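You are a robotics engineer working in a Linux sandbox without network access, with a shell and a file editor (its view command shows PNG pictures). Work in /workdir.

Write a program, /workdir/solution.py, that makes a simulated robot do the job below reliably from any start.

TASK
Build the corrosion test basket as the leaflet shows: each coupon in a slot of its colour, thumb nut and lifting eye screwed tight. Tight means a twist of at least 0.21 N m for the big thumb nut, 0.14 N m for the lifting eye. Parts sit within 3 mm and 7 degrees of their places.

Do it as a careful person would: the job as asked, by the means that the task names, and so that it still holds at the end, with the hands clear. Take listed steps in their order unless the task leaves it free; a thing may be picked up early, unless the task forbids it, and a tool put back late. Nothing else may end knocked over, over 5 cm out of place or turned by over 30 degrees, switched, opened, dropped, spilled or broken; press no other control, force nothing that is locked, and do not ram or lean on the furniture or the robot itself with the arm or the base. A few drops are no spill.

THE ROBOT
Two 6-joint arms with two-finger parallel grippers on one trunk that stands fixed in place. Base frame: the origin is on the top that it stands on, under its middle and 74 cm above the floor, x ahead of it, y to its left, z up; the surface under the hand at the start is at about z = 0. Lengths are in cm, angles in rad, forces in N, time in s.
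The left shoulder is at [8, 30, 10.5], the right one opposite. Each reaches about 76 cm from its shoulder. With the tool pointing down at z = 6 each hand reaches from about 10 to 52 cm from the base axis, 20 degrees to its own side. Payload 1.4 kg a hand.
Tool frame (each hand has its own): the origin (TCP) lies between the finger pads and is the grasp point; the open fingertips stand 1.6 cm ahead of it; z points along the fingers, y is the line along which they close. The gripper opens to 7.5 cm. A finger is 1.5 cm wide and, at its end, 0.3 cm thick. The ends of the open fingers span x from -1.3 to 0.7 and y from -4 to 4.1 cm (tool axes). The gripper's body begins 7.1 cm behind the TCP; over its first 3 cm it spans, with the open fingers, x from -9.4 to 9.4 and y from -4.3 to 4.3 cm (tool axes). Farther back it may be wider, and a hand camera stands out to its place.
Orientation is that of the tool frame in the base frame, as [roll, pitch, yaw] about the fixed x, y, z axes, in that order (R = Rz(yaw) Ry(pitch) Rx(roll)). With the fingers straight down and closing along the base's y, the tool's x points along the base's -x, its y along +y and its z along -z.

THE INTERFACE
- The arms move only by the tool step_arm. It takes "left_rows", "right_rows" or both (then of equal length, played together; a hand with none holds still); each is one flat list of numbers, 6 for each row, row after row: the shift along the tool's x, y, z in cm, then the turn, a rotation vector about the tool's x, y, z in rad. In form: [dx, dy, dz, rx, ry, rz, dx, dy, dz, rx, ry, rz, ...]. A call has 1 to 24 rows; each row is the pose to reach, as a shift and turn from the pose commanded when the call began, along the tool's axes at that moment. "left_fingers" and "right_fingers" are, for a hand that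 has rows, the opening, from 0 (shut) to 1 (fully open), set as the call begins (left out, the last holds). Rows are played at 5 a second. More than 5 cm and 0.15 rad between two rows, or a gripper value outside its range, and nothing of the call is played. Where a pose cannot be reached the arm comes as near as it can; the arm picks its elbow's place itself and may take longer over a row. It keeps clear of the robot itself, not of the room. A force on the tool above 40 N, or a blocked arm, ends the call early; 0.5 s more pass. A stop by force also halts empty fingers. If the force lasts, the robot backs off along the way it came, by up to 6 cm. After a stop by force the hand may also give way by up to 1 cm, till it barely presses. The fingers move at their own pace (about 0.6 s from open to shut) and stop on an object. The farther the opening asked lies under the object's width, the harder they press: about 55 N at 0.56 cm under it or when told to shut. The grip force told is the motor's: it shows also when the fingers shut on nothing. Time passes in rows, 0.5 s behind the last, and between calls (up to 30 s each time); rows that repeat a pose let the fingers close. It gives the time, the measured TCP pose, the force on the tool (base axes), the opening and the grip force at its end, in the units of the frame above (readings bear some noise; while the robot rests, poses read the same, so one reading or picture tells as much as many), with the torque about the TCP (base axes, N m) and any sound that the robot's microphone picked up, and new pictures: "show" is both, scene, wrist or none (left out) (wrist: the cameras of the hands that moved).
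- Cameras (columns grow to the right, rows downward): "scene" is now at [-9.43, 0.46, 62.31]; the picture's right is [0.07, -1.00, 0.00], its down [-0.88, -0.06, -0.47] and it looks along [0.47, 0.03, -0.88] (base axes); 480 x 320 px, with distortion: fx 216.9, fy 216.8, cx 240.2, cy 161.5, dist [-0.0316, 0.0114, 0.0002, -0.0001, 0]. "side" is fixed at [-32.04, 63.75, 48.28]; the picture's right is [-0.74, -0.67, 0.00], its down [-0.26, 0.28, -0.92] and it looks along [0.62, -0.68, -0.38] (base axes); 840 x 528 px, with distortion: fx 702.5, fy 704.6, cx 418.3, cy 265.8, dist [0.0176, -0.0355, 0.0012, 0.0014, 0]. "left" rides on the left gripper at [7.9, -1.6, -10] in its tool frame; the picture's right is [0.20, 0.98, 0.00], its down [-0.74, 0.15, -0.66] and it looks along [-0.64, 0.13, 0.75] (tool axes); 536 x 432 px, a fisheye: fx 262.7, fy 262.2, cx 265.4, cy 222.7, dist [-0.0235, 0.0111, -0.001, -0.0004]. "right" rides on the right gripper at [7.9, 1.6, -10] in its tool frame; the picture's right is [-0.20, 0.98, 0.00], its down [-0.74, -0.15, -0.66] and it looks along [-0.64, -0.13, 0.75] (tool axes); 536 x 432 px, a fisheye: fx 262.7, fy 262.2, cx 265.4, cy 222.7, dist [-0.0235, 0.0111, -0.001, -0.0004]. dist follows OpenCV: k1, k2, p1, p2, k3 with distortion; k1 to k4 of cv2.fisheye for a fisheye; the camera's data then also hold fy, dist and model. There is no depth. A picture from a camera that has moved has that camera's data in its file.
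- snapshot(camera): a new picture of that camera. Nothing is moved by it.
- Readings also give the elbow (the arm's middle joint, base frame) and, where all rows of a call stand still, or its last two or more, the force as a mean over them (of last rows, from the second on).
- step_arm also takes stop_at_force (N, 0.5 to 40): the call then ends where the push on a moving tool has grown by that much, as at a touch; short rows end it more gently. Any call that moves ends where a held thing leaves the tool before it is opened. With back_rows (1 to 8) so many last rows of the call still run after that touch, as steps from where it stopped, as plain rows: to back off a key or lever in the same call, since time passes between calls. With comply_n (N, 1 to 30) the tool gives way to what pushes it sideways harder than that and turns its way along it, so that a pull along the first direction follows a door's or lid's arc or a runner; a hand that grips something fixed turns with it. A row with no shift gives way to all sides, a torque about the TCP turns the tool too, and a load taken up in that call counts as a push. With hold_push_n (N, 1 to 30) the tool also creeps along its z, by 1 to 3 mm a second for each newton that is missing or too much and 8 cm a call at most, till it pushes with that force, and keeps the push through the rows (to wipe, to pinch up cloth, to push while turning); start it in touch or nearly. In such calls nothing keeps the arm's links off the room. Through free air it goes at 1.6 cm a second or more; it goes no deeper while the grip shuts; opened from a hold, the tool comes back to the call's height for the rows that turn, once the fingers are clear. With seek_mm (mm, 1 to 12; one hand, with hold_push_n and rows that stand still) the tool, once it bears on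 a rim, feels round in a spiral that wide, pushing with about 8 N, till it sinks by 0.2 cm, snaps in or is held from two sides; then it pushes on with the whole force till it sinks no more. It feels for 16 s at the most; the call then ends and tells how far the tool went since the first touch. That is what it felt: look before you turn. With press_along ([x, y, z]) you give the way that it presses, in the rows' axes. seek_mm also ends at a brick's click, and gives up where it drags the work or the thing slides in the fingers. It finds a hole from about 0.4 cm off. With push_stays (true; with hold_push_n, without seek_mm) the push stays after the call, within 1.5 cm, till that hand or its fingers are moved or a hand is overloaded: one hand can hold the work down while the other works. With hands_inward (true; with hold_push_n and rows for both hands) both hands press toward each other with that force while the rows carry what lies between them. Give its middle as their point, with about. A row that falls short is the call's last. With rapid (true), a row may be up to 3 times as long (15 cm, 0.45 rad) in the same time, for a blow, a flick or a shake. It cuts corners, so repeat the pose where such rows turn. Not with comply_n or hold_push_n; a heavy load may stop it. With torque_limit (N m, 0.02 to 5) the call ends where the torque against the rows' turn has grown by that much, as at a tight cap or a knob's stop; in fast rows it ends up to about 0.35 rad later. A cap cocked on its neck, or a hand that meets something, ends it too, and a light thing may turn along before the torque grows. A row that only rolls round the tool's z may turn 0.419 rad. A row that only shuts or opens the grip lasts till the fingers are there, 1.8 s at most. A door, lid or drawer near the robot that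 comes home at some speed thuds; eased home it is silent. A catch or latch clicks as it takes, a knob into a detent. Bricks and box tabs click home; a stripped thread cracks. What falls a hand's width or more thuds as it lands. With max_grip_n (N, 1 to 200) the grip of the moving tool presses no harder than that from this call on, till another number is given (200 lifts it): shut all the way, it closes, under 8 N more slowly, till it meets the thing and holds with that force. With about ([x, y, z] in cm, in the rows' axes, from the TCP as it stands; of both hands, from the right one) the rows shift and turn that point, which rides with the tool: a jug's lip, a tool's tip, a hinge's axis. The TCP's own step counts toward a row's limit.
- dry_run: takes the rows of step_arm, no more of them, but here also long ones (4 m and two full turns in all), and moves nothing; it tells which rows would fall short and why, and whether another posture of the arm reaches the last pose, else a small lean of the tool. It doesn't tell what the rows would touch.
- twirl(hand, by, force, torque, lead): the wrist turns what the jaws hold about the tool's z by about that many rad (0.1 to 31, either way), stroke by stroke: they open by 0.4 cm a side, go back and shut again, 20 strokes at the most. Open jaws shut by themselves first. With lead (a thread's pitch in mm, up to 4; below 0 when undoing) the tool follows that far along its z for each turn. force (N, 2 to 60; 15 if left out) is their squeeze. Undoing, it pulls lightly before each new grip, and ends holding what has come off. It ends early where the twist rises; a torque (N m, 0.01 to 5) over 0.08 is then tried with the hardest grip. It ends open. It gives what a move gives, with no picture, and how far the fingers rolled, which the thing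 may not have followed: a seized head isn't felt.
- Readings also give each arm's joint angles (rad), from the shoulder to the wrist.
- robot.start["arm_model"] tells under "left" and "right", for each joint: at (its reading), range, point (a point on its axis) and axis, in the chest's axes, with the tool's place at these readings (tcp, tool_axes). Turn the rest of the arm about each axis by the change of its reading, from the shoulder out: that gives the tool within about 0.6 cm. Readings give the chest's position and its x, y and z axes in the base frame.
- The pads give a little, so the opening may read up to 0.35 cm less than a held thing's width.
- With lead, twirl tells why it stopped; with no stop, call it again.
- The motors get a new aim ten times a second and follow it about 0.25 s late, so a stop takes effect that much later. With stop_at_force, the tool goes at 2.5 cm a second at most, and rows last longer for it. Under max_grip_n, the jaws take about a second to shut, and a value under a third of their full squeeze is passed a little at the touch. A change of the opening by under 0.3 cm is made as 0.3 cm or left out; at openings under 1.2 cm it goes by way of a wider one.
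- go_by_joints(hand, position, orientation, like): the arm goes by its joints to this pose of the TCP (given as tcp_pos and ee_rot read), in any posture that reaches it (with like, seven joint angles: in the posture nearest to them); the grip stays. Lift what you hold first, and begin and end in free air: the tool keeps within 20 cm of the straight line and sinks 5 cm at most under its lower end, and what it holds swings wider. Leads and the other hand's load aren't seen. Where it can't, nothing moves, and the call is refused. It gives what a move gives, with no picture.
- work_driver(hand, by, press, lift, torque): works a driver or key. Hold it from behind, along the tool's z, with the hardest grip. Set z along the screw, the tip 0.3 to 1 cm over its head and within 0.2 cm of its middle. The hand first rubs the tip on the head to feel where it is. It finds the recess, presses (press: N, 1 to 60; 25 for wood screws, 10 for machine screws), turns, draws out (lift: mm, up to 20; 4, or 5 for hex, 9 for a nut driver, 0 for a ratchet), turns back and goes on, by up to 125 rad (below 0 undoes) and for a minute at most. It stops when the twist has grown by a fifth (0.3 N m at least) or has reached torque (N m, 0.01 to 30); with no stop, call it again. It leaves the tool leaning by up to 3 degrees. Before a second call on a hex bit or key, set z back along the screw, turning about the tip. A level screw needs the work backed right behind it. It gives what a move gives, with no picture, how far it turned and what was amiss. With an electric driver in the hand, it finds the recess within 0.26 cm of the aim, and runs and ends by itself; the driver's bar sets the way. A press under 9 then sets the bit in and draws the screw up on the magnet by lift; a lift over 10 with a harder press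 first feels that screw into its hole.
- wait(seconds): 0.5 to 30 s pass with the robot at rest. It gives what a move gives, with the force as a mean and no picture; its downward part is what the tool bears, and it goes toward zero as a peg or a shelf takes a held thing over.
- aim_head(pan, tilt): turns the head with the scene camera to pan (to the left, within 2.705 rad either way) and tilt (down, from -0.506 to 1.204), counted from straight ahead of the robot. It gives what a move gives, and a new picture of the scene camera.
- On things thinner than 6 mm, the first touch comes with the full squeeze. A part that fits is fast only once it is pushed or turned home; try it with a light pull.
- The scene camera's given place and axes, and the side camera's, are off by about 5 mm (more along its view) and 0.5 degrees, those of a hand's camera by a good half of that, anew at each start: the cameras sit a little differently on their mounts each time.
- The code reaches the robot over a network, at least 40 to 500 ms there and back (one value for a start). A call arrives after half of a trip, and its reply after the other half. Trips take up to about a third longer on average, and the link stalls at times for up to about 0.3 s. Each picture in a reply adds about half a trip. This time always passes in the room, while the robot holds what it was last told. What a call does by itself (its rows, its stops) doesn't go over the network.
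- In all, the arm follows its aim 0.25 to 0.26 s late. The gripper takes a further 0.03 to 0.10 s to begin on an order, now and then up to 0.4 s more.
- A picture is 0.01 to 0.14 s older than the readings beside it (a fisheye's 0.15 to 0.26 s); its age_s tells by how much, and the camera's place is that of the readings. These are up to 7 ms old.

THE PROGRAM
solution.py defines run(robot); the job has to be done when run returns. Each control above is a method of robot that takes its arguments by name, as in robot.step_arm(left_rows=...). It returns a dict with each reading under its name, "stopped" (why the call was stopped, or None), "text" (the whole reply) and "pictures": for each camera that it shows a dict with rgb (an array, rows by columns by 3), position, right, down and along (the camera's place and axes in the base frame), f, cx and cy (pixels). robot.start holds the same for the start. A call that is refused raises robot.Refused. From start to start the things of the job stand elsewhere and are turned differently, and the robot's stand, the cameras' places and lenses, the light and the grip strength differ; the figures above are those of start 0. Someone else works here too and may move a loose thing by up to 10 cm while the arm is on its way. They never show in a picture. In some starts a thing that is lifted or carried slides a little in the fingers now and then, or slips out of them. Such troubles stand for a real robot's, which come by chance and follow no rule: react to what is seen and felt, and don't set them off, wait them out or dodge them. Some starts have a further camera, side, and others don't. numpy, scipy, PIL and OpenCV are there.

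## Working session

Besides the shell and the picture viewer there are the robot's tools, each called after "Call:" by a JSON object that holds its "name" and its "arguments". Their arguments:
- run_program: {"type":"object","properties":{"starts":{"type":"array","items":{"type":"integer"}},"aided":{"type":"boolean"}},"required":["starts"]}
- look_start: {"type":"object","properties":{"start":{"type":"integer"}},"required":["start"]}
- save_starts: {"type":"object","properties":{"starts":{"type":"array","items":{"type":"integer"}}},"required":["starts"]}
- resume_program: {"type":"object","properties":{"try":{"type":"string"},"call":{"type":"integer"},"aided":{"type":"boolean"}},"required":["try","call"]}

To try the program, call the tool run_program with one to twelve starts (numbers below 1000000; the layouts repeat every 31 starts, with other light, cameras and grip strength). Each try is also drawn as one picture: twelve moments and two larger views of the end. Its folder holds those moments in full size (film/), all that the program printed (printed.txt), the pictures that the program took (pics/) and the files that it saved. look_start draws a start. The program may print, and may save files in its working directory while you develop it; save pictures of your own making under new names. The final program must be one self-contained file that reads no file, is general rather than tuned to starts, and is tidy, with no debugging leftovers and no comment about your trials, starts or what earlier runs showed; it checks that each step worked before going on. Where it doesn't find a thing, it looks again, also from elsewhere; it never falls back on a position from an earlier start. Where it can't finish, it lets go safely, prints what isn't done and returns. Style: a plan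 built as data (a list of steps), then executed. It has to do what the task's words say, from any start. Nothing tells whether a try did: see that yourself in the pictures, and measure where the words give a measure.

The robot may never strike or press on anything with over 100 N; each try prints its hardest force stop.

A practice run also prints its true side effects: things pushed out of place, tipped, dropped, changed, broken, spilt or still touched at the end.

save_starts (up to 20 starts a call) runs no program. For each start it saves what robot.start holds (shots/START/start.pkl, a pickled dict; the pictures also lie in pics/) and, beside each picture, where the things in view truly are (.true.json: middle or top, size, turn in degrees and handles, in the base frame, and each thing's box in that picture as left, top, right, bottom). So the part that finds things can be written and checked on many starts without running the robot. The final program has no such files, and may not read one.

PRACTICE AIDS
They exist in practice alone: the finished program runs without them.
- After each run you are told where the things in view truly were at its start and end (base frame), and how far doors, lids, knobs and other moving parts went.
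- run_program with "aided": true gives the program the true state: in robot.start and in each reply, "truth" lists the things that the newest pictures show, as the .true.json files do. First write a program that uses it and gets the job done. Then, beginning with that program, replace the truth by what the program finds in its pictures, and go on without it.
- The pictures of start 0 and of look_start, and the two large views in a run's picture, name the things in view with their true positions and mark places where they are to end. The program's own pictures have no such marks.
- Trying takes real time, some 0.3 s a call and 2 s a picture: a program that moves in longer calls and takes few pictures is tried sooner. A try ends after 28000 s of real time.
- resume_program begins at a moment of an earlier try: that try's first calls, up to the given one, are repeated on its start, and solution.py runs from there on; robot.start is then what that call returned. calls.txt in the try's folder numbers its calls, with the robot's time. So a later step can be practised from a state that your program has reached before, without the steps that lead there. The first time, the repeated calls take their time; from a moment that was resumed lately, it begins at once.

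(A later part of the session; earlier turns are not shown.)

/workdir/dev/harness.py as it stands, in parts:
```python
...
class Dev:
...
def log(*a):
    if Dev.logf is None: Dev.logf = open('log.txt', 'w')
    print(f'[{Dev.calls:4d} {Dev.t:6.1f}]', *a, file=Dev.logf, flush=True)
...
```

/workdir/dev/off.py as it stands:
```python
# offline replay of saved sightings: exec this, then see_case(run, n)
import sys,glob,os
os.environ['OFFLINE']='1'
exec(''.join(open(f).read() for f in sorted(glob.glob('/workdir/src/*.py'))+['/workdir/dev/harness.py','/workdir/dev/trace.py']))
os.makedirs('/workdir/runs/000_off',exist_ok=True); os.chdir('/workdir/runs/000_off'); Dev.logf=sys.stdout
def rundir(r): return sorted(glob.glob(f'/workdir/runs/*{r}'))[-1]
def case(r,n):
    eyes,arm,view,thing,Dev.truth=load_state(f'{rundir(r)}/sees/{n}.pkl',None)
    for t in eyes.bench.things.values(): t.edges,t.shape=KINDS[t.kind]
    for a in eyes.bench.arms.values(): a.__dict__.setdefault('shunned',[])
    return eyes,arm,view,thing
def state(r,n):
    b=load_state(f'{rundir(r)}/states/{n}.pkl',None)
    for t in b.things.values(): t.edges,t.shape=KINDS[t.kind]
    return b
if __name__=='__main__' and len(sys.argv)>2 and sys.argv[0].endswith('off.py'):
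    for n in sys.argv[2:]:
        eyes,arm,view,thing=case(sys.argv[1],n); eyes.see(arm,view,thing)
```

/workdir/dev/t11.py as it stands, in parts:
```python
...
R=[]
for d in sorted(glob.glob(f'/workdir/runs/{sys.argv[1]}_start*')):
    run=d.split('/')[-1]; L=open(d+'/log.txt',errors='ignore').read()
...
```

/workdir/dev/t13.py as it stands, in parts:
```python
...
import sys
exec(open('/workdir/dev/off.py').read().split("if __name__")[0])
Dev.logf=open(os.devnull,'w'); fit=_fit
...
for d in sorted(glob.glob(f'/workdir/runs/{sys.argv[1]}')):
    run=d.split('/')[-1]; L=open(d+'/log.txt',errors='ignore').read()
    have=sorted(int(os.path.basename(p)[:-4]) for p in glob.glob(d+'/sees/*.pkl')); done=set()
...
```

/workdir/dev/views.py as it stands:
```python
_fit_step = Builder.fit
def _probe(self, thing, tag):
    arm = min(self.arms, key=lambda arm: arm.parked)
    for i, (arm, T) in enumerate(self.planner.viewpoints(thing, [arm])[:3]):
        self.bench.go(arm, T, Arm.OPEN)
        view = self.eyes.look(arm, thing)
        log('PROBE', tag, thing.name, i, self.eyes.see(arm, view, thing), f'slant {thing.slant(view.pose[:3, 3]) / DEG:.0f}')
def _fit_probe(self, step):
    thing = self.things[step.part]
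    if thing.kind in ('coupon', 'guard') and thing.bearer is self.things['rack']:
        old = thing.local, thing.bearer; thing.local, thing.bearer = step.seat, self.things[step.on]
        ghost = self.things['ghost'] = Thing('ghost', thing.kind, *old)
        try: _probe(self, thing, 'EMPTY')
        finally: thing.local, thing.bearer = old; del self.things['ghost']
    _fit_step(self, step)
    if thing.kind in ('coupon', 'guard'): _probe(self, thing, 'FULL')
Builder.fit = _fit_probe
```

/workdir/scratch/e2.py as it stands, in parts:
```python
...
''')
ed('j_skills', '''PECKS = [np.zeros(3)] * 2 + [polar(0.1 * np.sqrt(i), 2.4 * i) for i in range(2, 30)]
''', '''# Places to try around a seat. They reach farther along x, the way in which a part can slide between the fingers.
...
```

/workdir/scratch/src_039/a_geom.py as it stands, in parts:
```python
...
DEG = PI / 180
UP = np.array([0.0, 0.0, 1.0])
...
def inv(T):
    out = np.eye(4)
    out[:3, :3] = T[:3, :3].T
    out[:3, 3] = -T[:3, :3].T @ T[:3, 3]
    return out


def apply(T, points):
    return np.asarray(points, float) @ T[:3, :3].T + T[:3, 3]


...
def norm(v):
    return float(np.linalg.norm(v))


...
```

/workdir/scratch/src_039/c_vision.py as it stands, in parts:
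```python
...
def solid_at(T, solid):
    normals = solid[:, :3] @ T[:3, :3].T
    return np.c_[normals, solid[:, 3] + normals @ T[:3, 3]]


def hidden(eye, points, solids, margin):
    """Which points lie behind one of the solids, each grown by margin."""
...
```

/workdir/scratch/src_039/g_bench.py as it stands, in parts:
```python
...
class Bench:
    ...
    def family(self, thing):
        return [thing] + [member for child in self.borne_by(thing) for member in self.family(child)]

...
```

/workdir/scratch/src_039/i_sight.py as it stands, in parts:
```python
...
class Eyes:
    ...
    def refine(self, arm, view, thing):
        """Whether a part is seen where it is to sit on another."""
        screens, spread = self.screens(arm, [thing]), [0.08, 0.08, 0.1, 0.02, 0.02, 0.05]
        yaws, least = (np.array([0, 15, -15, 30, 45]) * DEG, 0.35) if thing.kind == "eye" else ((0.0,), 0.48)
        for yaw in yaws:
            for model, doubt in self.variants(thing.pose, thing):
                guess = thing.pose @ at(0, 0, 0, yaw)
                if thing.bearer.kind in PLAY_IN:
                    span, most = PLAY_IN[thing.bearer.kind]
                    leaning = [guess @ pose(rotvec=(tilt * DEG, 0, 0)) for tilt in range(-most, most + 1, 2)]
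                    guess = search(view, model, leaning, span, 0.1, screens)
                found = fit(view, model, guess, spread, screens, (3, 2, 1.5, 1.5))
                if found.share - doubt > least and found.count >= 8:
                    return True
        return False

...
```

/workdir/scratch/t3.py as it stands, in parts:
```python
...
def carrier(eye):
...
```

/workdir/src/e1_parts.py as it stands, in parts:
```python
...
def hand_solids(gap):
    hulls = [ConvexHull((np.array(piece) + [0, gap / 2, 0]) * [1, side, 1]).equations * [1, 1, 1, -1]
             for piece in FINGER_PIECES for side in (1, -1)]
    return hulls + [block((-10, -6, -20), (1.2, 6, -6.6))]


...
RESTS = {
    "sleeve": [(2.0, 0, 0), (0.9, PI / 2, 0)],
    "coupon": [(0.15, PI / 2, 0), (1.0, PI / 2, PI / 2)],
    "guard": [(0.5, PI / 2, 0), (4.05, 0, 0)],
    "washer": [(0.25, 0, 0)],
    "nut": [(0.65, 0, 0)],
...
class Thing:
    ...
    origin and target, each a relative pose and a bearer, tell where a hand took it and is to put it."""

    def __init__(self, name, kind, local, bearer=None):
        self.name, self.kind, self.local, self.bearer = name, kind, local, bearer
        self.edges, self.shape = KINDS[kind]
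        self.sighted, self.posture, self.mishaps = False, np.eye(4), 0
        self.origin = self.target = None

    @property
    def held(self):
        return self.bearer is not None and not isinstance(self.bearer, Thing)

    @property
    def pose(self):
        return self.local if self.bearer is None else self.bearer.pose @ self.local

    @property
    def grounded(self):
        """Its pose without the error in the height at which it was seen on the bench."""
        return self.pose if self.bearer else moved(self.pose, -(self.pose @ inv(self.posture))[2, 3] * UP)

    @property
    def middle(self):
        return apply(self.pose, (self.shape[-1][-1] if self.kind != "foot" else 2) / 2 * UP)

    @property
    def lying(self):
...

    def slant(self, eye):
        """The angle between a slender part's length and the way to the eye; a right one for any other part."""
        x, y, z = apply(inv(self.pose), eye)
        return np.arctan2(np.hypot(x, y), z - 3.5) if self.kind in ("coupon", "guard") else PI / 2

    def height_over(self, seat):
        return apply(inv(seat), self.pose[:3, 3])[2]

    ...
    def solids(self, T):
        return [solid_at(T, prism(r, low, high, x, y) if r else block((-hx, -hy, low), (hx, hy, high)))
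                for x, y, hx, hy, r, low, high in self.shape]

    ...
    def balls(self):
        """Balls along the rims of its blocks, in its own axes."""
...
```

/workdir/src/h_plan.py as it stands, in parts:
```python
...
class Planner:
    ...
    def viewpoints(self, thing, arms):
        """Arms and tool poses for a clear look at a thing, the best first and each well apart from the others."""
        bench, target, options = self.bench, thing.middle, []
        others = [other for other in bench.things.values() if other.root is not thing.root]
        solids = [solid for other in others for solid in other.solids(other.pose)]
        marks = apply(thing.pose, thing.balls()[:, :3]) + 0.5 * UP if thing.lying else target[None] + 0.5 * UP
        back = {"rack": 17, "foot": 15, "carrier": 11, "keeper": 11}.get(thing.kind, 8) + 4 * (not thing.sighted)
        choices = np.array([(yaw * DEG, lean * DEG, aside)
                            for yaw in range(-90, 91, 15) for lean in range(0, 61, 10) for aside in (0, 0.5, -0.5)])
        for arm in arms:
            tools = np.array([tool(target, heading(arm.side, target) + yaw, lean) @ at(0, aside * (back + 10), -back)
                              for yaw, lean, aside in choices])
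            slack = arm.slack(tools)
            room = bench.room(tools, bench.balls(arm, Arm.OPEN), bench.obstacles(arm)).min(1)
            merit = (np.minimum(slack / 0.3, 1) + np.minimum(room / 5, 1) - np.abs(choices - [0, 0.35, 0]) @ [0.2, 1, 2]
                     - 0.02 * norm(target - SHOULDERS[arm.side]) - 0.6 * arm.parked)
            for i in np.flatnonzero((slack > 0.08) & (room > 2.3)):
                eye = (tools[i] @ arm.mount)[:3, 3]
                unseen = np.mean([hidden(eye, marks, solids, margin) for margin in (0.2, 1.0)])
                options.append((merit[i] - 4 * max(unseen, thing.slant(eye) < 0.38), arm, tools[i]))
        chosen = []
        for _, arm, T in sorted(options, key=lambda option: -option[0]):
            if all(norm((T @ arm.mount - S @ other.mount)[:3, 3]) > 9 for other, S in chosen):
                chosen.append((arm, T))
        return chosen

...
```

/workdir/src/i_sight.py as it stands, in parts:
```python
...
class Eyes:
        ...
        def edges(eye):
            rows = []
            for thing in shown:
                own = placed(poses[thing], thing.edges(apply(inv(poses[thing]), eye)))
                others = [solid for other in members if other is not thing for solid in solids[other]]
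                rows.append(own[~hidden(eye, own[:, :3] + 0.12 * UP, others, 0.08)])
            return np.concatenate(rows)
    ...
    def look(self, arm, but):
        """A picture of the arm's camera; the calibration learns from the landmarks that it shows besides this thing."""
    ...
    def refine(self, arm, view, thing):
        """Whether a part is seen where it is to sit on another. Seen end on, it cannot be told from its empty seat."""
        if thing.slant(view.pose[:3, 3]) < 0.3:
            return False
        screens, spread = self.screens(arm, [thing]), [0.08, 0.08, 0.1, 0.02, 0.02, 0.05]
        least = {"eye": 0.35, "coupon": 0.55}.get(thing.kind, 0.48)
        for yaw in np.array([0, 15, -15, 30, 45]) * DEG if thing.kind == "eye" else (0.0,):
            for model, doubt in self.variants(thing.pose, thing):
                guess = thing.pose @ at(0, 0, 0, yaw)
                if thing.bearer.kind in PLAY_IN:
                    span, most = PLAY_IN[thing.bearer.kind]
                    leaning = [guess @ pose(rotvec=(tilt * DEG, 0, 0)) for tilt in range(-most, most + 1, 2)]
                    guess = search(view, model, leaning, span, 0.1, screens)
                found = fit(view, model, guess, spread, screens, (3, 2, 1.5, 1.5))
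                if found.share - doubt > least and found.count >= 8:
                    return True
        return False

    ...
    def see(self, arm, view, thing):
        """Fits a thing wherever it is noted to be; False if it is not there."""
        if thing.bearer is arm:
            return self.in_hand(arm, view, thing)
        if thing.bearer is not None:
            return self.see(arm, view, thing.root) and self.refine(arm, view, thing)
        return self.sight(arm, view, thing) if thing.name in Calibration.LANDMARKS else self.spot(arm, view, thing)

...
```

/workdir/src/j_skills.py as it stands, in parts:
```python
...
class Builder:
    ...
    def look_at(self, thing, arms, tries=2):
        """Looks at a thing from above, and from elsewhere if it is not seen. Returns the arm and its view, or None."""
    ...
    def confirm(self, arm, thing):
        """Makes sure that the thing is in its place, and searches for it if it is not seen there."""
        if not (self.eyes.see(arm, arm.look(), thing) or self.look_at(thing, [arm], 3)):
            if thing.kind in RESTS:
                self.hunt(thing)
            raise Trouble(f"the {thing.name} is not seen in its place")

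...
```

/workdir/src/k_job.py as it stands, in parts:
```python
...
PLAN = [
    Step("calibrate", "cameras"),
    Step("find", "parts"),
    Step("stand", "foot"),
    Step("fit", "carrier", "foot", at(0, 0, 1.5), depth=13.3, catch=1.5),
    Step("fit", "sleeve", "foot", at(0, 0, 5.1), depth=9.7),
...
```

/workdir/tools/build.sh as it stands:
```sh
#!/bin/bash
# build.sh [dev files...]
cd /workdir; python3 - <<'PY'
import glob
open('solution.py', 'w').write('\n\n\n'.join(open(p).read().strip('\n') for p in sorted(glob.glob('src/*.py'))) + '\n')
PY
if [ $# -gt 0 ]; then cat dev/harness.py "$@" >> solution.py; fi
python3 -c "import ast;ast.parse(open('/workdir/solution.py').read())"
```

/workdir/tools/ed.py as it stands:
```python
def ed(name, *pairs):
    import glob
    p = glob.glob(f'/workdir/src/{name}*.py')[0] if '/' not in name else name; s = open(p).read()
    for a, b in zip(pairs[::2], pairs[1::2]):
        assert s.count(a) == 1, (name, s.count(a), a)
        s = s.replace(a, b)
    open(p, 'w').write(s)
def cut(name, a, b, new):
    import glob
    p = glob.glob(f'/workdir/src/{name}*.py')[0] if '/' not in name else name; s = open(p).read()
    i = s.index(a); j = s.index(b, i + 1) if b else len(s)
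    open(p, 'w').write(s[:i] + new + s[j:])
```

```bash
cd /workdir && cat > scratch/e1.py <<'EOF'
from ed import *
cut('e1', '    def slant(self, eye):', '    def height_over', '''    @property
    def slotted(self):
        """Whether it is a slender part that stands among others in the rack or the carrier."""
        return self.kind in ("coupon", "guard") and isinstance(self.bearer, Thing)

    def deceives(self, eye):
        """Whether it is slotted, and seen from so high or so low that its empty seat might look the same."""
        x, y, z = eye - self.middle
        return self.slotted and not 0.3 < np.arctan2(np.hypot(x, y), z) < 0.95

''')
ed('h_plan', '''max(unseen, thing.slant(eye) < 0.38)''', '''max(unseen, thing.deceives(eye))''',
'''        others = [other for other in bench.things.values() if other.root is not thing.root]
''', '''        whole = bench.family(thing if thing.slotted else thing.root)
        others = [other for other in bench.things.values() if other not in whole]
''', '''        marks = apply(thing.pose, thing.balls()[:, :3]) + 0.5 * UP if thing.lying else target[None] + 0.5 * UP
''', '''        marks = (apply(thing.pose, thing.balls()[:, :3]) if thing.lying or thing.slotted else target[None]) + 0.5 * UP
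''')
ed('i_sight', '''        """Whether a part is seen where it is to sit on another. Seen end on, it cannot be told from its empty seat."""
        if thing.slant(view.pose[:3, 3]) < 0.3:
''', '''        """Whether a part is seen where it is to sit on another."""
        if thing.deceives(view.pose[:3, 3]):
''')
EOF
PYTHONPATH=tools python scratch/e1.py; cat > dev/t16.py <<'EOF'
import sys
exec(open('/workdir/dev/off.py').read().split("if __name__")[0])
Dev.logf=open(os.devnull,'w')
import re,time
for d in sorted(glob.glob(f'/workdir/runs/{sys.argv[1]}_start*')):
    run=d.split('/')[-1]; L=open(d+'/log.txt',errors='ignore').read(); out=[]
    S=re.findall(r'STATE (\d+) (\d+) ',L)
    for n,i in S:
        i=int(i)
        if not 6<=i<=14: continue
        b=state(run,n); thing=b.things[PLAN[i-1].part]; arm=min(b.arms,key=lambda a:a.parked); row=[]
        for a,T in b.planner.viewpoints(thing,[arm])[:3]:
            eye=(T@arm.mount)[:3,3]; e=thing.edges(apply(inv(thing.pose),eye)); P=apply(thing.pose,e[:,:3])
            sol=[s for o in b.things.values() if o is not thing for s in o.solids(o.pose)]+[solid_at(T,s) for s in hand_solids(7.5)]
            x,y,z=eye-thing.middle
            row.append(f'{(~hidden(eye,P,sol,0.12)).sum()}@{np.arctan2(np.hypot(x,y),z)/DEG:.0f}')
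        out.append(' '.join(row))
    print(run[-3:],' | '.join(out))
EOF
time python dev/t16.py 040
```

```text
169 36@50 36@50 36@53 | 36@50 28@47 32@44 | 36@50 36@50 36@50 | 36@40 36@50 36@50 | 36@40 36@50 36@50 | 36@40 36@50 36@50 | 16@50 20@50 14@53 | 28@40 28@50 28@50 | 28@50 28@50 12@50
170 36@40 36@50 36@50 | 36@50 36@50 36@50 | 36@40 36@50 36@50 | 36@40 31@50 36@47 | 36@50 33@50 30@50 | 36@50 31@50 27@50 | 28@40 28@50 28@50 | 28@40 28@50 28@50 | 12@50 21@45 26@40
171 36@40 36@50 36@50 | 36@40 36@50 42@50 | 36@50 36@53 30@50 | 35@50 42@44 32@44 | 36@50 36@53 29@40 | 36@40 42@50 32@36 | 28@40 28@50 20@50 | 25@30 19@44 14@44 | 28@40 28@50 28@50
172 36@50 36@40 36@50 | 36@39 36@39 36@49 | 36@39 36@49 36@49 | 36@49 29@49 32@44 | 33@49 36@44 30@53 | 31@49 28@49 24@49 | 28@39 28@39 28@49 | 23@39 14@44 21@44 | 28@39 20@49 20@53
173 36@50 36@50 35@50 | 36@44 36@53 36@50 | 36@50 30@50 31@50 | 36@50 31@50 27@50 | 36@50 29@40 4@60 | 36@40 30@50 30@53 | 28@50 28@50 22@40 | 16@40 20@53 12@53 | 28@40 28@50 28@50
174 36@50 35@53 29@40 | 36@50 36@53 33@40 | 36@53 36@36 28@50 | 36@50 36@50 29@44 | 36@50 36@50 36@40 | 36@40 36@50 36@50 | 28@50 28@53 12@50 | 20@50 25@30 20@53 | 28@40 28@44 28@53
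175 36@50 36@50 36@47 | 36@50 36@50 36@50 | 36@51 0@44 36@64 | 36@40 36@50 36@50 | 36@50 36@40 30@50 | 36@30 29@50 36@44 | 28@40 28@50 28@50 | 28@40 20@50 12@53 | 28@40 28@50 28@50
176 36@50 36@53 36@44 | 36@50 33@40 36@53 | 36@47 29@40 35@44 | 36@50 36@50 36@50 | 36@40 36@50 36@50 | 36@40 36@50 36@50 | 28@50 12@50 16@40 | 28@40 20@50 21@40 | 28@40 28@50 28@50
177 36@53 36@50 36@44 | 36@50 36@50 36@70 | 36@40 42@50 36@50 | 42@50 36@44 27@50 | 36@40 36@50 36@50 | 36@50 29@50 33@48 | 22@40 14@44 20@53 | 28@40 28@50 28@50 | 20@50 21@48 15@40
178 36@50 36@44 36@44 | 42@50 36@50 36@40 | 36@40 42@50 36@50 | 36@44 35@53 25@53 | 36@40 36@50 36@50 | 36@40 36@50 36@50 | 28@40 20@50 28@53 | 20@50 21@44 8@70 | 28@40 28@50 28@50
179 36@50 36@50 36@53 | 36@40 36@50 36@50 | 36@50 36@50 36@50 | 36@53 32@44 29@40 | 42@50 36@50 33@50 | 36@40 42@50 32@44 | 28@50 28@50 12@50 | 25@30 15@53 14@44 | 28@40 28@50 28@50
180 36@49 36@49 36@30 | 30@40 42@44 27@44 | 36@50 36@30 27@50 | 36@40 36@49 36@53 | 36@53 29@49 32@44 | 36@30 36@44 30@53 | 28@40 28@49 28@49 | 28@49 28@53 25@30 | 25@30 20@53 19@44
real	0m13.455s
user	0m12.991s
sys	0m0.547s
```

```bash
cd /workdir && sed -i 's/np.arctan2(np.hypot(x, y), z) < 0.95/np.arctan2(np.hypot(x, y), z) < 0.98/' src/e1_parts.py && python - <<'EOF'
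s=open('/workdir/dev/views.py').read()
s=s.replace("f'slant {thing.slant(view.pose[:3, 3]) / DEG:.0f}'","f'slant {np.arccos((view.pose[:3, 3] - thing.middle)[2] / norm(view.pose[:3, 3] - thing.middle)) / DEG:.0f}'")
open('/workdir/dev/views.py','w').write(s)
EOF
tools/build.sh dev/trace.py dev/r1.py dev/views.py
```

```text
(no output)
```

Call:
{"name": "run_program", "arguments": {"starts": [184,185,186,187,188,190], "aided": true}}

```text
start 184: the program ran to its end; ended at 1549 s after 800 calls; force stops 0; side effects: none; picture: runs/042_start184/film.png
truly, at the start (base frame, cm): basket foot middle [36.6, 10.3, 7.4], turned -120.0 degrees; slotted carrier middle [14.9, 13.4, 1.8], turned -128.0 degrees; keeper disc middle [34.9, 28.2, 1.2], turned 132.0 degrees; copper coupon middle [23.1, -13.7, 3.9], turned -74.0 degrees; brass coupon middle [39.2, -9.0, 3.9], turned -74.0 degrees; steel coupon middle [31.1, -11.4, 3.9], turned -74.0 degrees; copper coupon middle [35.2, -10.2, 3.9], turned -74.0 degrees; brass coupon middle [27.1, -12.5, 3.9], turned -74.0 degrees; steel coupon middle [43.3, -7.9, 3.9], turned -74.0 degrees; guard rod middle [36.9, -16.2, 4.5], turned -74.0 degrees; guard rod middle [40.9, -15.0, 4.5], turned -74.0 degrees; guard rod middle [45.0, -13.9, 4.5], turned -74.0 degrees; spacer sleeve middle [49.2, 3.6, 2.0], turned 158.0 degrees; thick washer middle [24.8, -19.6, 3.1], turned -74.0 degrees; big thumb nut middle [54.1, -15.4, 0.7], turned -30.0 degrees; lifting eye middle [6.5, -6.7, 0.8], turned -168.0 degrees
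truly, at the end (base frame, cm): basket foot middle [28.8, 10.3, 7.4], turned -107.0 degrees; slotted carrier middle [28.8, 10.2, 3.4], turned -107.0 degrees; keeper disc middle [28.8, 10.2, 10.4], turned 133.0 degrees; copper coupon middle [27.6, 6.9, 5.5], turned -107.0 degrees; brass coupon middle [26.4, 12.8, 5.5], turned -48.0 degrees; steel coupon middle [32.3, 11.2, 5.5], turned 13.0 degrees; copper coupon middle [29.9, 13.7, 5.5], turned -107.0 degrees; brass coupon middle [31.2, 7.6, 5.5], turned -47.0 degrees; steel coupon middle [25.2, 9.6, 5.5], turned 13.0 degrees; guard rod middle [33.2, 8.9, 6.1], turned -47.0 degrees; guard rod middle [27.7, 14.7, 6.1], turned -152.0 degrees; guard rod middle [25.4, 7.1, 6.1], turned -122.0 degrees; spacer sleeve middle [28.8, 10.3, 7.2], turned -97.0 degrees; thick washer middle [28.8, 10.2, 11.8], turned -107.0 degrees; big thumb nut middle [28.8, 10.3, 12.7], turned -106.0 degrees; lifting eye middle [28.8, 10.3, 16.0], turned 13.0 degrees
ALL IN PLACE
t 1548.5 calls 800

start 185: the program ran to its end; ended at 1432 s after 770 calls; force stops 0; side effects: none; picture: runs/042_start185/film.png
truly, at the start (base frame, cm): basket foot middle [37.6, 9.8, 7.4], turned 114.0 degrees; slotted carrier middle [16.7, 10.8, 1.8], turned -127.0 degrees; keeper disc middle [39.5, 37.3, 1.2], turned 180.0 degrees; copper coupon middle [24.3, -7.5, 3.9], turned -90.0 degrees; brass coupon middle [41.1, -7.5, 3.9], turned -90.0 degrees; steel coupon middle [32.7, -7.5, 3.9], turned -90.0 degrees; copper coupon middle [36.9, -7.5, 3.9], turned -90.0 degrees; brass coupon middle [28.5, -7.5, 3.9], turned -90.0 degrees; steel coupon middle [45.3, -7.5, 3.9], turned -90.0 degrees; guard rod middle [36.9, -13.7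, 4.5], turned -90.0 degrees; guard rod middle [41.1, -13.7, 4.5], turned -90.0 degrees; guard rod middle [45.3, -13.7, 4.5], turned -90.0 degrees; spacer sleeve middle [53.2, -12.8, 2.0], turned 25.0 degrees; thick washer middle [24.3, -13.7, 3.1], turned -90.0 degrees; big thumb nut middle [35.6, -22.1, 0.7], turned -179.0 degrees; lifting eye middle [41.0, -1.4, 0.8], turned -77.0 degrees
truly, at the end (base frame, cm): basket foot middle [28.2, 19.0, 7.4], turned 8.0 degrees; slotted carrier middle [28.3, 19.0, 3.4], turned 8.0 degrees; keeper disc middle [28.3, 19.0, 10.4], turned 128.0 degrees; copper coupon middle [31.9, 19.4, 5.5], turned 8.0 degrees; brass coupon middle [26.9, 15.7, 5.5], turned -112.0 degrees; steel coupon middle [26.0, 21.7, 5.5], turned -53.0 degrees; copper coupon middle [24.8, 18.5, 5.5], turned 8.0 degrees; brass coupon middle [29.7, 22.3, 5.5], turned 68.0 degrees; steel coupon middle [30.5, 16.2, 5.5], turned -52.0 degrees; guard rod middle [27.7, 23.5, 6.1], turned -83.0 degrees; guard rod middle [24.6, 16.2, 6.1], turned -82.0 degrees; guard rod middle [32.5, 17.2, 6.1], turned -82.0 degrees; spacer sleeve middle [28.3, 19.0, 7.2], turned 31.0 degrees; big thumb nut middle [28.2, 19.0, 12.7], turned 165.0 degrees; lifting eye middle [28.2, 19.0, 16.0], turned 96.0 degrees; port stopper middle [26.3, 59.5, 10.7], turned -90.0 degrees
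ALL IN PLACE
t 1432.3 calls 770

start 186: the program ran to its end; ended at 1419 s after 751 calls; force stops 0; side effects: none; picture: runs/042_start186/film.png
truly, at the start (base frame, cm): basket foot middle [16.5, 8.7, 7.4], turned 83.0 degrees; slotted carrier middle [27.5, 26.7, 1.8], turned 87.0 degrees; keeper disc middle [41.9, 24.7, 1.2], turned -100.0 degrees; copper coupon middle [23.0, -13.3, 3.9], turned -89.0 degrees; brass coupon middle [39.8, -12.9, 3.9], turned -89.0 degrees; steel coupon middle [31.4, -13.1, 3.9], turned -89.0 degrees; copper coupon middle [35.6, -13.0, 3.9], turned -89.0 degrees; brass coupon middle [27.2, -13.2, 3.9], turned -89.0 degrees; steel coupon middle [44.0, -12.8, 3.9], turned -89.0 degrees; guard rod middle [35.8, -19.2, 4.5], turned -89.0 degrees; guard rod middle [40.0, -19.1, 4.5], turned -89.0 degrees; guard rod middle [44.2, -19.0, 4.5], turned -89.0 degrees; spacer sleeve middle [23.6, -25.2, 2.0], turned 103.0 degrees; thick washer middle [23.2, -19.5, 3.1], turned -89.0 degrees; big thumb nut middle [39.6, -28.3, 0.7], turned 125.0 degrees; lifting eye middle [28.5, 1.8, 0.8], turned -168.0 degrees
truly, at the end (base frame, cm): basket foot middle [19.4, 4.2, 7.4], turned 119.0 degrees; slotted carrier middle [19.4, 4.2, 3.4], turned 119.0 degrees; keeper disc middle [19.4, 4.2, 10.4], turned -121.0 degrees; copper coupon middle [17.7, 7.3, 5.5], turned -61.0 degrees; brass coupon middle [23.0, 3.9, 5.5], turned 179.0 degrees; steel coupon middle [17.6, 1.1, 5.5], turned -121.0 degrees; copper coupon middle [21.0, 0.9, 5.5], turned -61.0 degrees; brass coupon middle [15.8, 4.1, 5.5], turned -1.0 degrees; steel coupon middle [21.1, 7.4, 5.5], turned -121.0 degrees; guard rod middle [15.4, 1.9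, 6.1], turned 134.0 degrees; guard rod middle [23.4, 1.8, 6.1], turned 89.0 degrees; guard rod middle [19.5, 8.8, 6.1], turned -91.0 degrees; spacer sleeve middle [19.4, 4.2, 7.2], turned 103.0 degrees; thick washer middle [19.4, 4.2, 11.8], turned -167.0 degrees; big thumb nut middle [19.4, 4.2, 12.7], turned -144.0 degrees; lifting eye middle [19.4, 4.2, 16.0], turned 56.0 degrees
ALL IN PLACE
t 1418.2 calls 751

start 187: the program ran to its end; ended at 1404 s after 743 calls; force stops 0; side effects: none; picture: runs/042_start187/film.png
truly, at the start (base frame, cm): basket foot middle [21.1, 18.2, 7.4], turned -76.0 degrees; slotted carrier middle [41.5, 16.2, 1.8], turned -55.0 degrees; keeper disc middle [47.9, 35.9, 1.2], turned 127.0 degrees; copper coupon middle [25.0, -3.8, 3.9], turned -101.0 degrees; brass coupon middle [41.5, -6.9, 3.9], turned -101.0 degrees; steel coupon middle [33.2, -5.3, 3.9], turned -101.0 degrees; copper coupon middle [37.3, -6.1, 3.9], turned -101.0 degrees; brass coupon middle [29.1, -4.6, 3.9], turned -101.0 degrees; steel coupon middle [45.6, -7.7, 3.9], turned -101.0 degrees; guard rod middle [36.2, -12.2, 4.5], turned -101.0 degrees; guard rod middle [40.3, -13.0, 4.5], turned -101.0 degrees; guard rod middle [44.4, -13.8, 4.5], turned -101.0 degrees; spacer sleeve middle [37.0, -21.5, 2.0], turned -148.0 degrees; thick washer middle [23.8, -9.9, 3.1], turned -101.0 degrees; big thumb nut middle [38.9, -29.8, 0.7], turned -137.0 degrees; lifting eye middle [9.9, -0.6, 0.8], turned 122.0 degrees
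truly, at the end (base frame, cm): basket foot middle [27.1, 7.1, 7.4], turned -61.0 degrees; slotted carrier middle [27.2, 7.0, 3.4], turned -61.0 degrees; keeper disc middle [27.2, 7.0, 10.4], turned 59.0 degrees; copper coupon middle [28.9, 3.9, 5.5], turned -61.0 degrees; brass coupon middle [23.6, 7.1, 5.5], turned -1.0 degrees; steel coupon middle [29.1, 10.1, 5.5], turned -121.0 degrees; copper coupon middle [25.6, 10.2, 5.5], turned -61.0 degrees; brass coupon middle [30.8, 6.8, 5.5], turned 179.0 degrees; steel coupon middle [25.4, 4.0, 5.5], turned -121.0 degrees; guard rod middle [31.2, 9.3, 6.1], turned -166.0 degrees; guard rod middle [23.3, 9.4, 6.1], turned -61.0 degrees; guard rod middle [27.1, 2.5, 6.1], turned -76.0 degrees; spacer sleeve middle [27.1, 7.0, 7.2], turned 107.0 degrees; thick washer middle [27.2, 7.0, 11.8], turned -151.0 degrees; big thumb nut middle [27.1, 7.1, 12.7], turned 166.0 degrees; lifting eye middle [27.1, 7.1, 16.0], turned 14.0 degrees
ALL IN PLACE
t 1403.5 calls 743

start 188: the program ran to its end; ended at 1296 s after 701 calls; force stops 0; side effects: none; picture: runs/042_start188/film.png
truly, at the start (base frame, cm): basket foot middle [43.4, 4.0, 7.4], turned 70.0 degrees; slotted carrier middle [25.3, 33.2, 1.8], turned -2.0 degrees; keeper disc middle [38.5, 33.0, 1.2], turned -179.0 degrees; copper coupon middle [20.2, -9.8, 3.9], turned -85.0 degrees; brass coupon middle [37.0, -8.5, 3.9], turned -85.0 degrees; steel coupon middle [28.6, -9.1, 3.9], turned -85.0 degrees; copper coupon middle [32.8, -8.8, 3.9], turned -85.0 degrees; brass coupon middle [24.4, -9.5, 3.9], turned -85.0 degrees; steel coupon middle [41.2, -8.1, 3.9], turned -85.0 degrees; guard rod middle [33.3, -15.0, 4.5], turned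 -85.0 degrees; guard rod middle [37.5, -14.6, 4.5], turned -85.0 degrees; guard rod middle [41.6, -14.3, 4.5], turned -85.0 degrees; spacer sleeve middle [33.1, 12.0, 2.0], turned -122.0 degrees; thick washer middle [20.7, -16.0, 3.1], turned -85.0 degrees; big thumb nut middle [17.0, 17.6, 0.7], turned -173.0 degrees; lifting eye middle [26.4, 19.0, 0.8], turned -17.0 degrees
truly, at the end (base frame, cm): basket foot middle [17.4, 0.7, 7.4], turned 121.0 degrees; slotted carrier middle [17.4, 0.6, 3.4], turned 122.0 degrees; keeper disc middle [17.4, 0.6, 10.4], turned 2.0 degrees; copper coupon middle [15.5, 3.7, 5.5], turned -58.0 degrees; brass coupon middle [21.0, 0.8, 5.5], turned -178.0 degrees; steel coupon middle [15.7, -2.6, 5.5], turned -118.0 degrees; copper coupon middle [19.2, -2.5, 5.5], turned 122.0 degrees; brass coupon middle [13.8, 0.7, 5.5], turned -178.0 degrees; steel coupon middle [19.1, 3.9, 5.5], turned -118.0 degrees; guard rod middle [13.5, -1.7, 6.1], turned 152.0 degrees; guard rod middle [21.4, -1.5, 6.1], turned 77.0 degrees; guard rod middle [17.3, 5.3, 6.1], turned -88.0 degrees; spacer sleeve middle [17.4, 0.6, 7.2], turned -165.0 degrees; thick washer middle [17.4, 0.6, 11.8], turned 167.0 degrees; big thumb nut middle [17.4, 0.7, 12.7], turned 59.0 degrees; lifting eye middle [17.4, 0.7, 16.0], turned -14.0 degrees
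ALL IN PLACE
t 1295.4 calls 701

start 190: the program ran to its end; ended at 1331 s after 735 calls; force stops 0; side effects: none; picture: runs/042_start190/film.png
truly, at the start (base frame, cm): basket foot middle [22.8, -2.5, 7.4], turned 101.0 degrees; slotted carrier middle [10.5, 14.7, 1.8], turned -101.0 degrees; keeper disc middle [35.5, 18.8, 1.2], turned -167.0 degrees; copper coupon middle [26.1, -18.5, 3.9], turned -93.0 degrees; brass coupon middle [42.9, -19.4, 3.9], turned -93.0 degrees; steel coupon middle [34.5, -19.0, 3.9], turned -93.0 degrees; copper coupon middle [38.7, -19.2, 3.9], turned -93.0 degrees; brass coupon middle [30.3, -18.7, 3.9], turned -93.0 degrees; steel coupon middle [47.1, -19.6, 3.9], turned -93.0 degrees; guard rod middle [38.3, -25.4, 4.5], turned -93.0 degrees; guard rod middle [42.5, -25.6, 4.5], turned -93.0 degrees; guard rod middle [46.7, -25.8, 4.5], turned -93.0 degrees; spacer sleeve middle [49.0, -31.1, 2.0], turned -115.0 degrees; thick washer middle [25.7, -24.7, 3.1], turned -93.0 degrees; big thumb nut middle [17.2, -24.9, 0.7], turned -39.0 degrees; lifting eye middle [43.1, -6.8, 0.8], turned 171.0 degrees
truly, at the end (base frame, cm): basket foot middle [22.4, -1.8, 7.4], turned 88.0 degrees; slotted carrier middle [22.4, -1.8, 3.4], turned 88.0 degrees; keeper disc middle [22.4, -1.8, 10.4], turned 88.0 degrees; copper coupon middle [22.5, 1.9, 5.5], turned -92.0 degrees; brass coupon middle [25.5, -3.6, 5.5], turned -31.0 degrees; steel coupon middle [19.4, -3.6, 5.5], turned -152.0 degrees; copper coupon middle [22.3, -5.3, 5.5], turned -91.0 degrees; brass coupon middle [19.3, 0.2, 5.5], turned -32.0 degrees; steel coupon middle [25.6, 0.0, 5.5], turned 29.0 degrees; guard rod middle [17.8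, -1.6, 6.1], turned -2.0 degrees; guard rod middle [24.6, -5.8, 6.1], turned 89.0 degrees; guard rod middle [24.8, 2.2, 6.1], turned -107.0 degrees; spacer sleeve middle [22.4, -1.8, 7.2], turned -88.0 degrees; thick washer middle [22.4, -1.8, 11.8], turned -2.0 degrees; big thumb nut middle [22.4, -1.8, 12.7], turned 129.0 degrees; lifting eye middle [22.4, -1.8, 16.0], turned -13.0 degrees
ALL IN PLACE
t 1330.6 calls 735
```

```bash
cd /workdir; grep -ah "PROBE" runs/042_start*/log.txt | sed 's/.*PROBE //' | awk '{k=$1" "$2" "$(NF-2); c[k]++} END{for(k in c) print k,c[k]}' | sort; grep -a -B2 "PROBE FULL.*False\|PROBE EMPTY.*True" runs/042_start*/log.txt | grep -a "PROBE\|refine"| cut -c1-130; grep -a TROUBLE runs/042_start*/log.txt | cut -c1-200
```

```text
EMPTY coupon False 108
EMPTY guard False 52
EMPTY guard True 2
FULL coupon False 3
FULL coupon True 105
FULL guard False 5
FULL guard True 49
runs/042_start184/log.txt-[ 315  637.4]   fit244 refine_coupon6 share 0.39 n 14 moved [-0.    0.01  0.   -0.06 -0.09 -8.05]
runs/042_start184/log.txt:[ 315  637.4] PROBE FULL coupon 6 2 False slant 49
runs/042_start184/log.txt-[ 350  706.7]   fit271 refine_guardrod1 share 0.42 n 5 moved [ 0.01  0.04  0.01 -0.86  0.15  0.  ]
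runs/042_start184/log.txt:[ 350  706.7] PROBE FULL guard rod 1 1 False slant 50
runs/042_start184/log.txt:[ 352  710.2] PROBE FULL guard rod 1 2 False slant 56
runs/042_start185/log.txt:[ 418  806.3] PROBE FULL guard rod 3 2 False slant 60
runs/042_start186/log.txt:[ 179  371.8] PROBE FULL coupon 1 2 False slant 69
runs/042_start186/log.txt-[ 374  733.9]   fit271 refine_guardrod2 share 0.50 n 14 moved [-0.03  0.01 -0.08 -0.34 -0.85 -0.  ]
runs/042_start186/log.txt:[ 374  733.9] PROBE EMPTY guard rod 2 2 True slant 52
runs/042_start187/log.txt:[ 200  402.6] PROBE FULL coupon 3 0 False slant 57
runs/042_start188/log.txt-[ 347  680.6]   fit274 refine_guardrod2 share 0.50 n 14 moved [-0.02  0.07 -0.03  0.36 -0.18 -0.  ]
runs/042_start188/log.txt:[ 347  680.6] PROBE EMPTY guard rod 2 2 True slant 52
runs/042_start190/log.txt-[ 368  691.3]   fit272 refine_guardrod2 share 0.32 n 9 moved [-0.05  0.02  0.02  0.08 -0.4   0.  ]
runs/042_start190/log.txt:[ 368  691.3] PROBE FULL guard rod 2 0 False slant 39
runs/042_start190/log.txt-[ 404  752.7]   fit303 refine_guardrod3 share 0.48 n 10 moved [ 0.01  0.04  0.    0.43 -0.04 -0.  ]
runs/042_start190/log.txt:[ 404  752.7] PROBE FULL guard rod 3 2 False slant 54
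```

```bash
cd /workdir && cat > scratch/e1.py <<'EOF'
from ed import *
ed('j_skills', '''        if not (self.eyes.see(arm, arm.look(), thing) or self.look_at(thing, [arm], 3)):
            if thing.kind in RESTS:
''', '''        if not (self.eyes.see(arm, arm.look(), thing) or self.look_at(thing, self.arms, 3 + 3 * thing.mishaps)):
            thing.mishaps += 1
            if thing.kind in RESTS:
''')
EOF
PYTHONPATH=tools python scratch/e1.py; tools/build.sh dev/trace.py dev/r1.py; rm -rf scratch/src_042; cp -r src scratch/src_042
```

```text
(no output)
```

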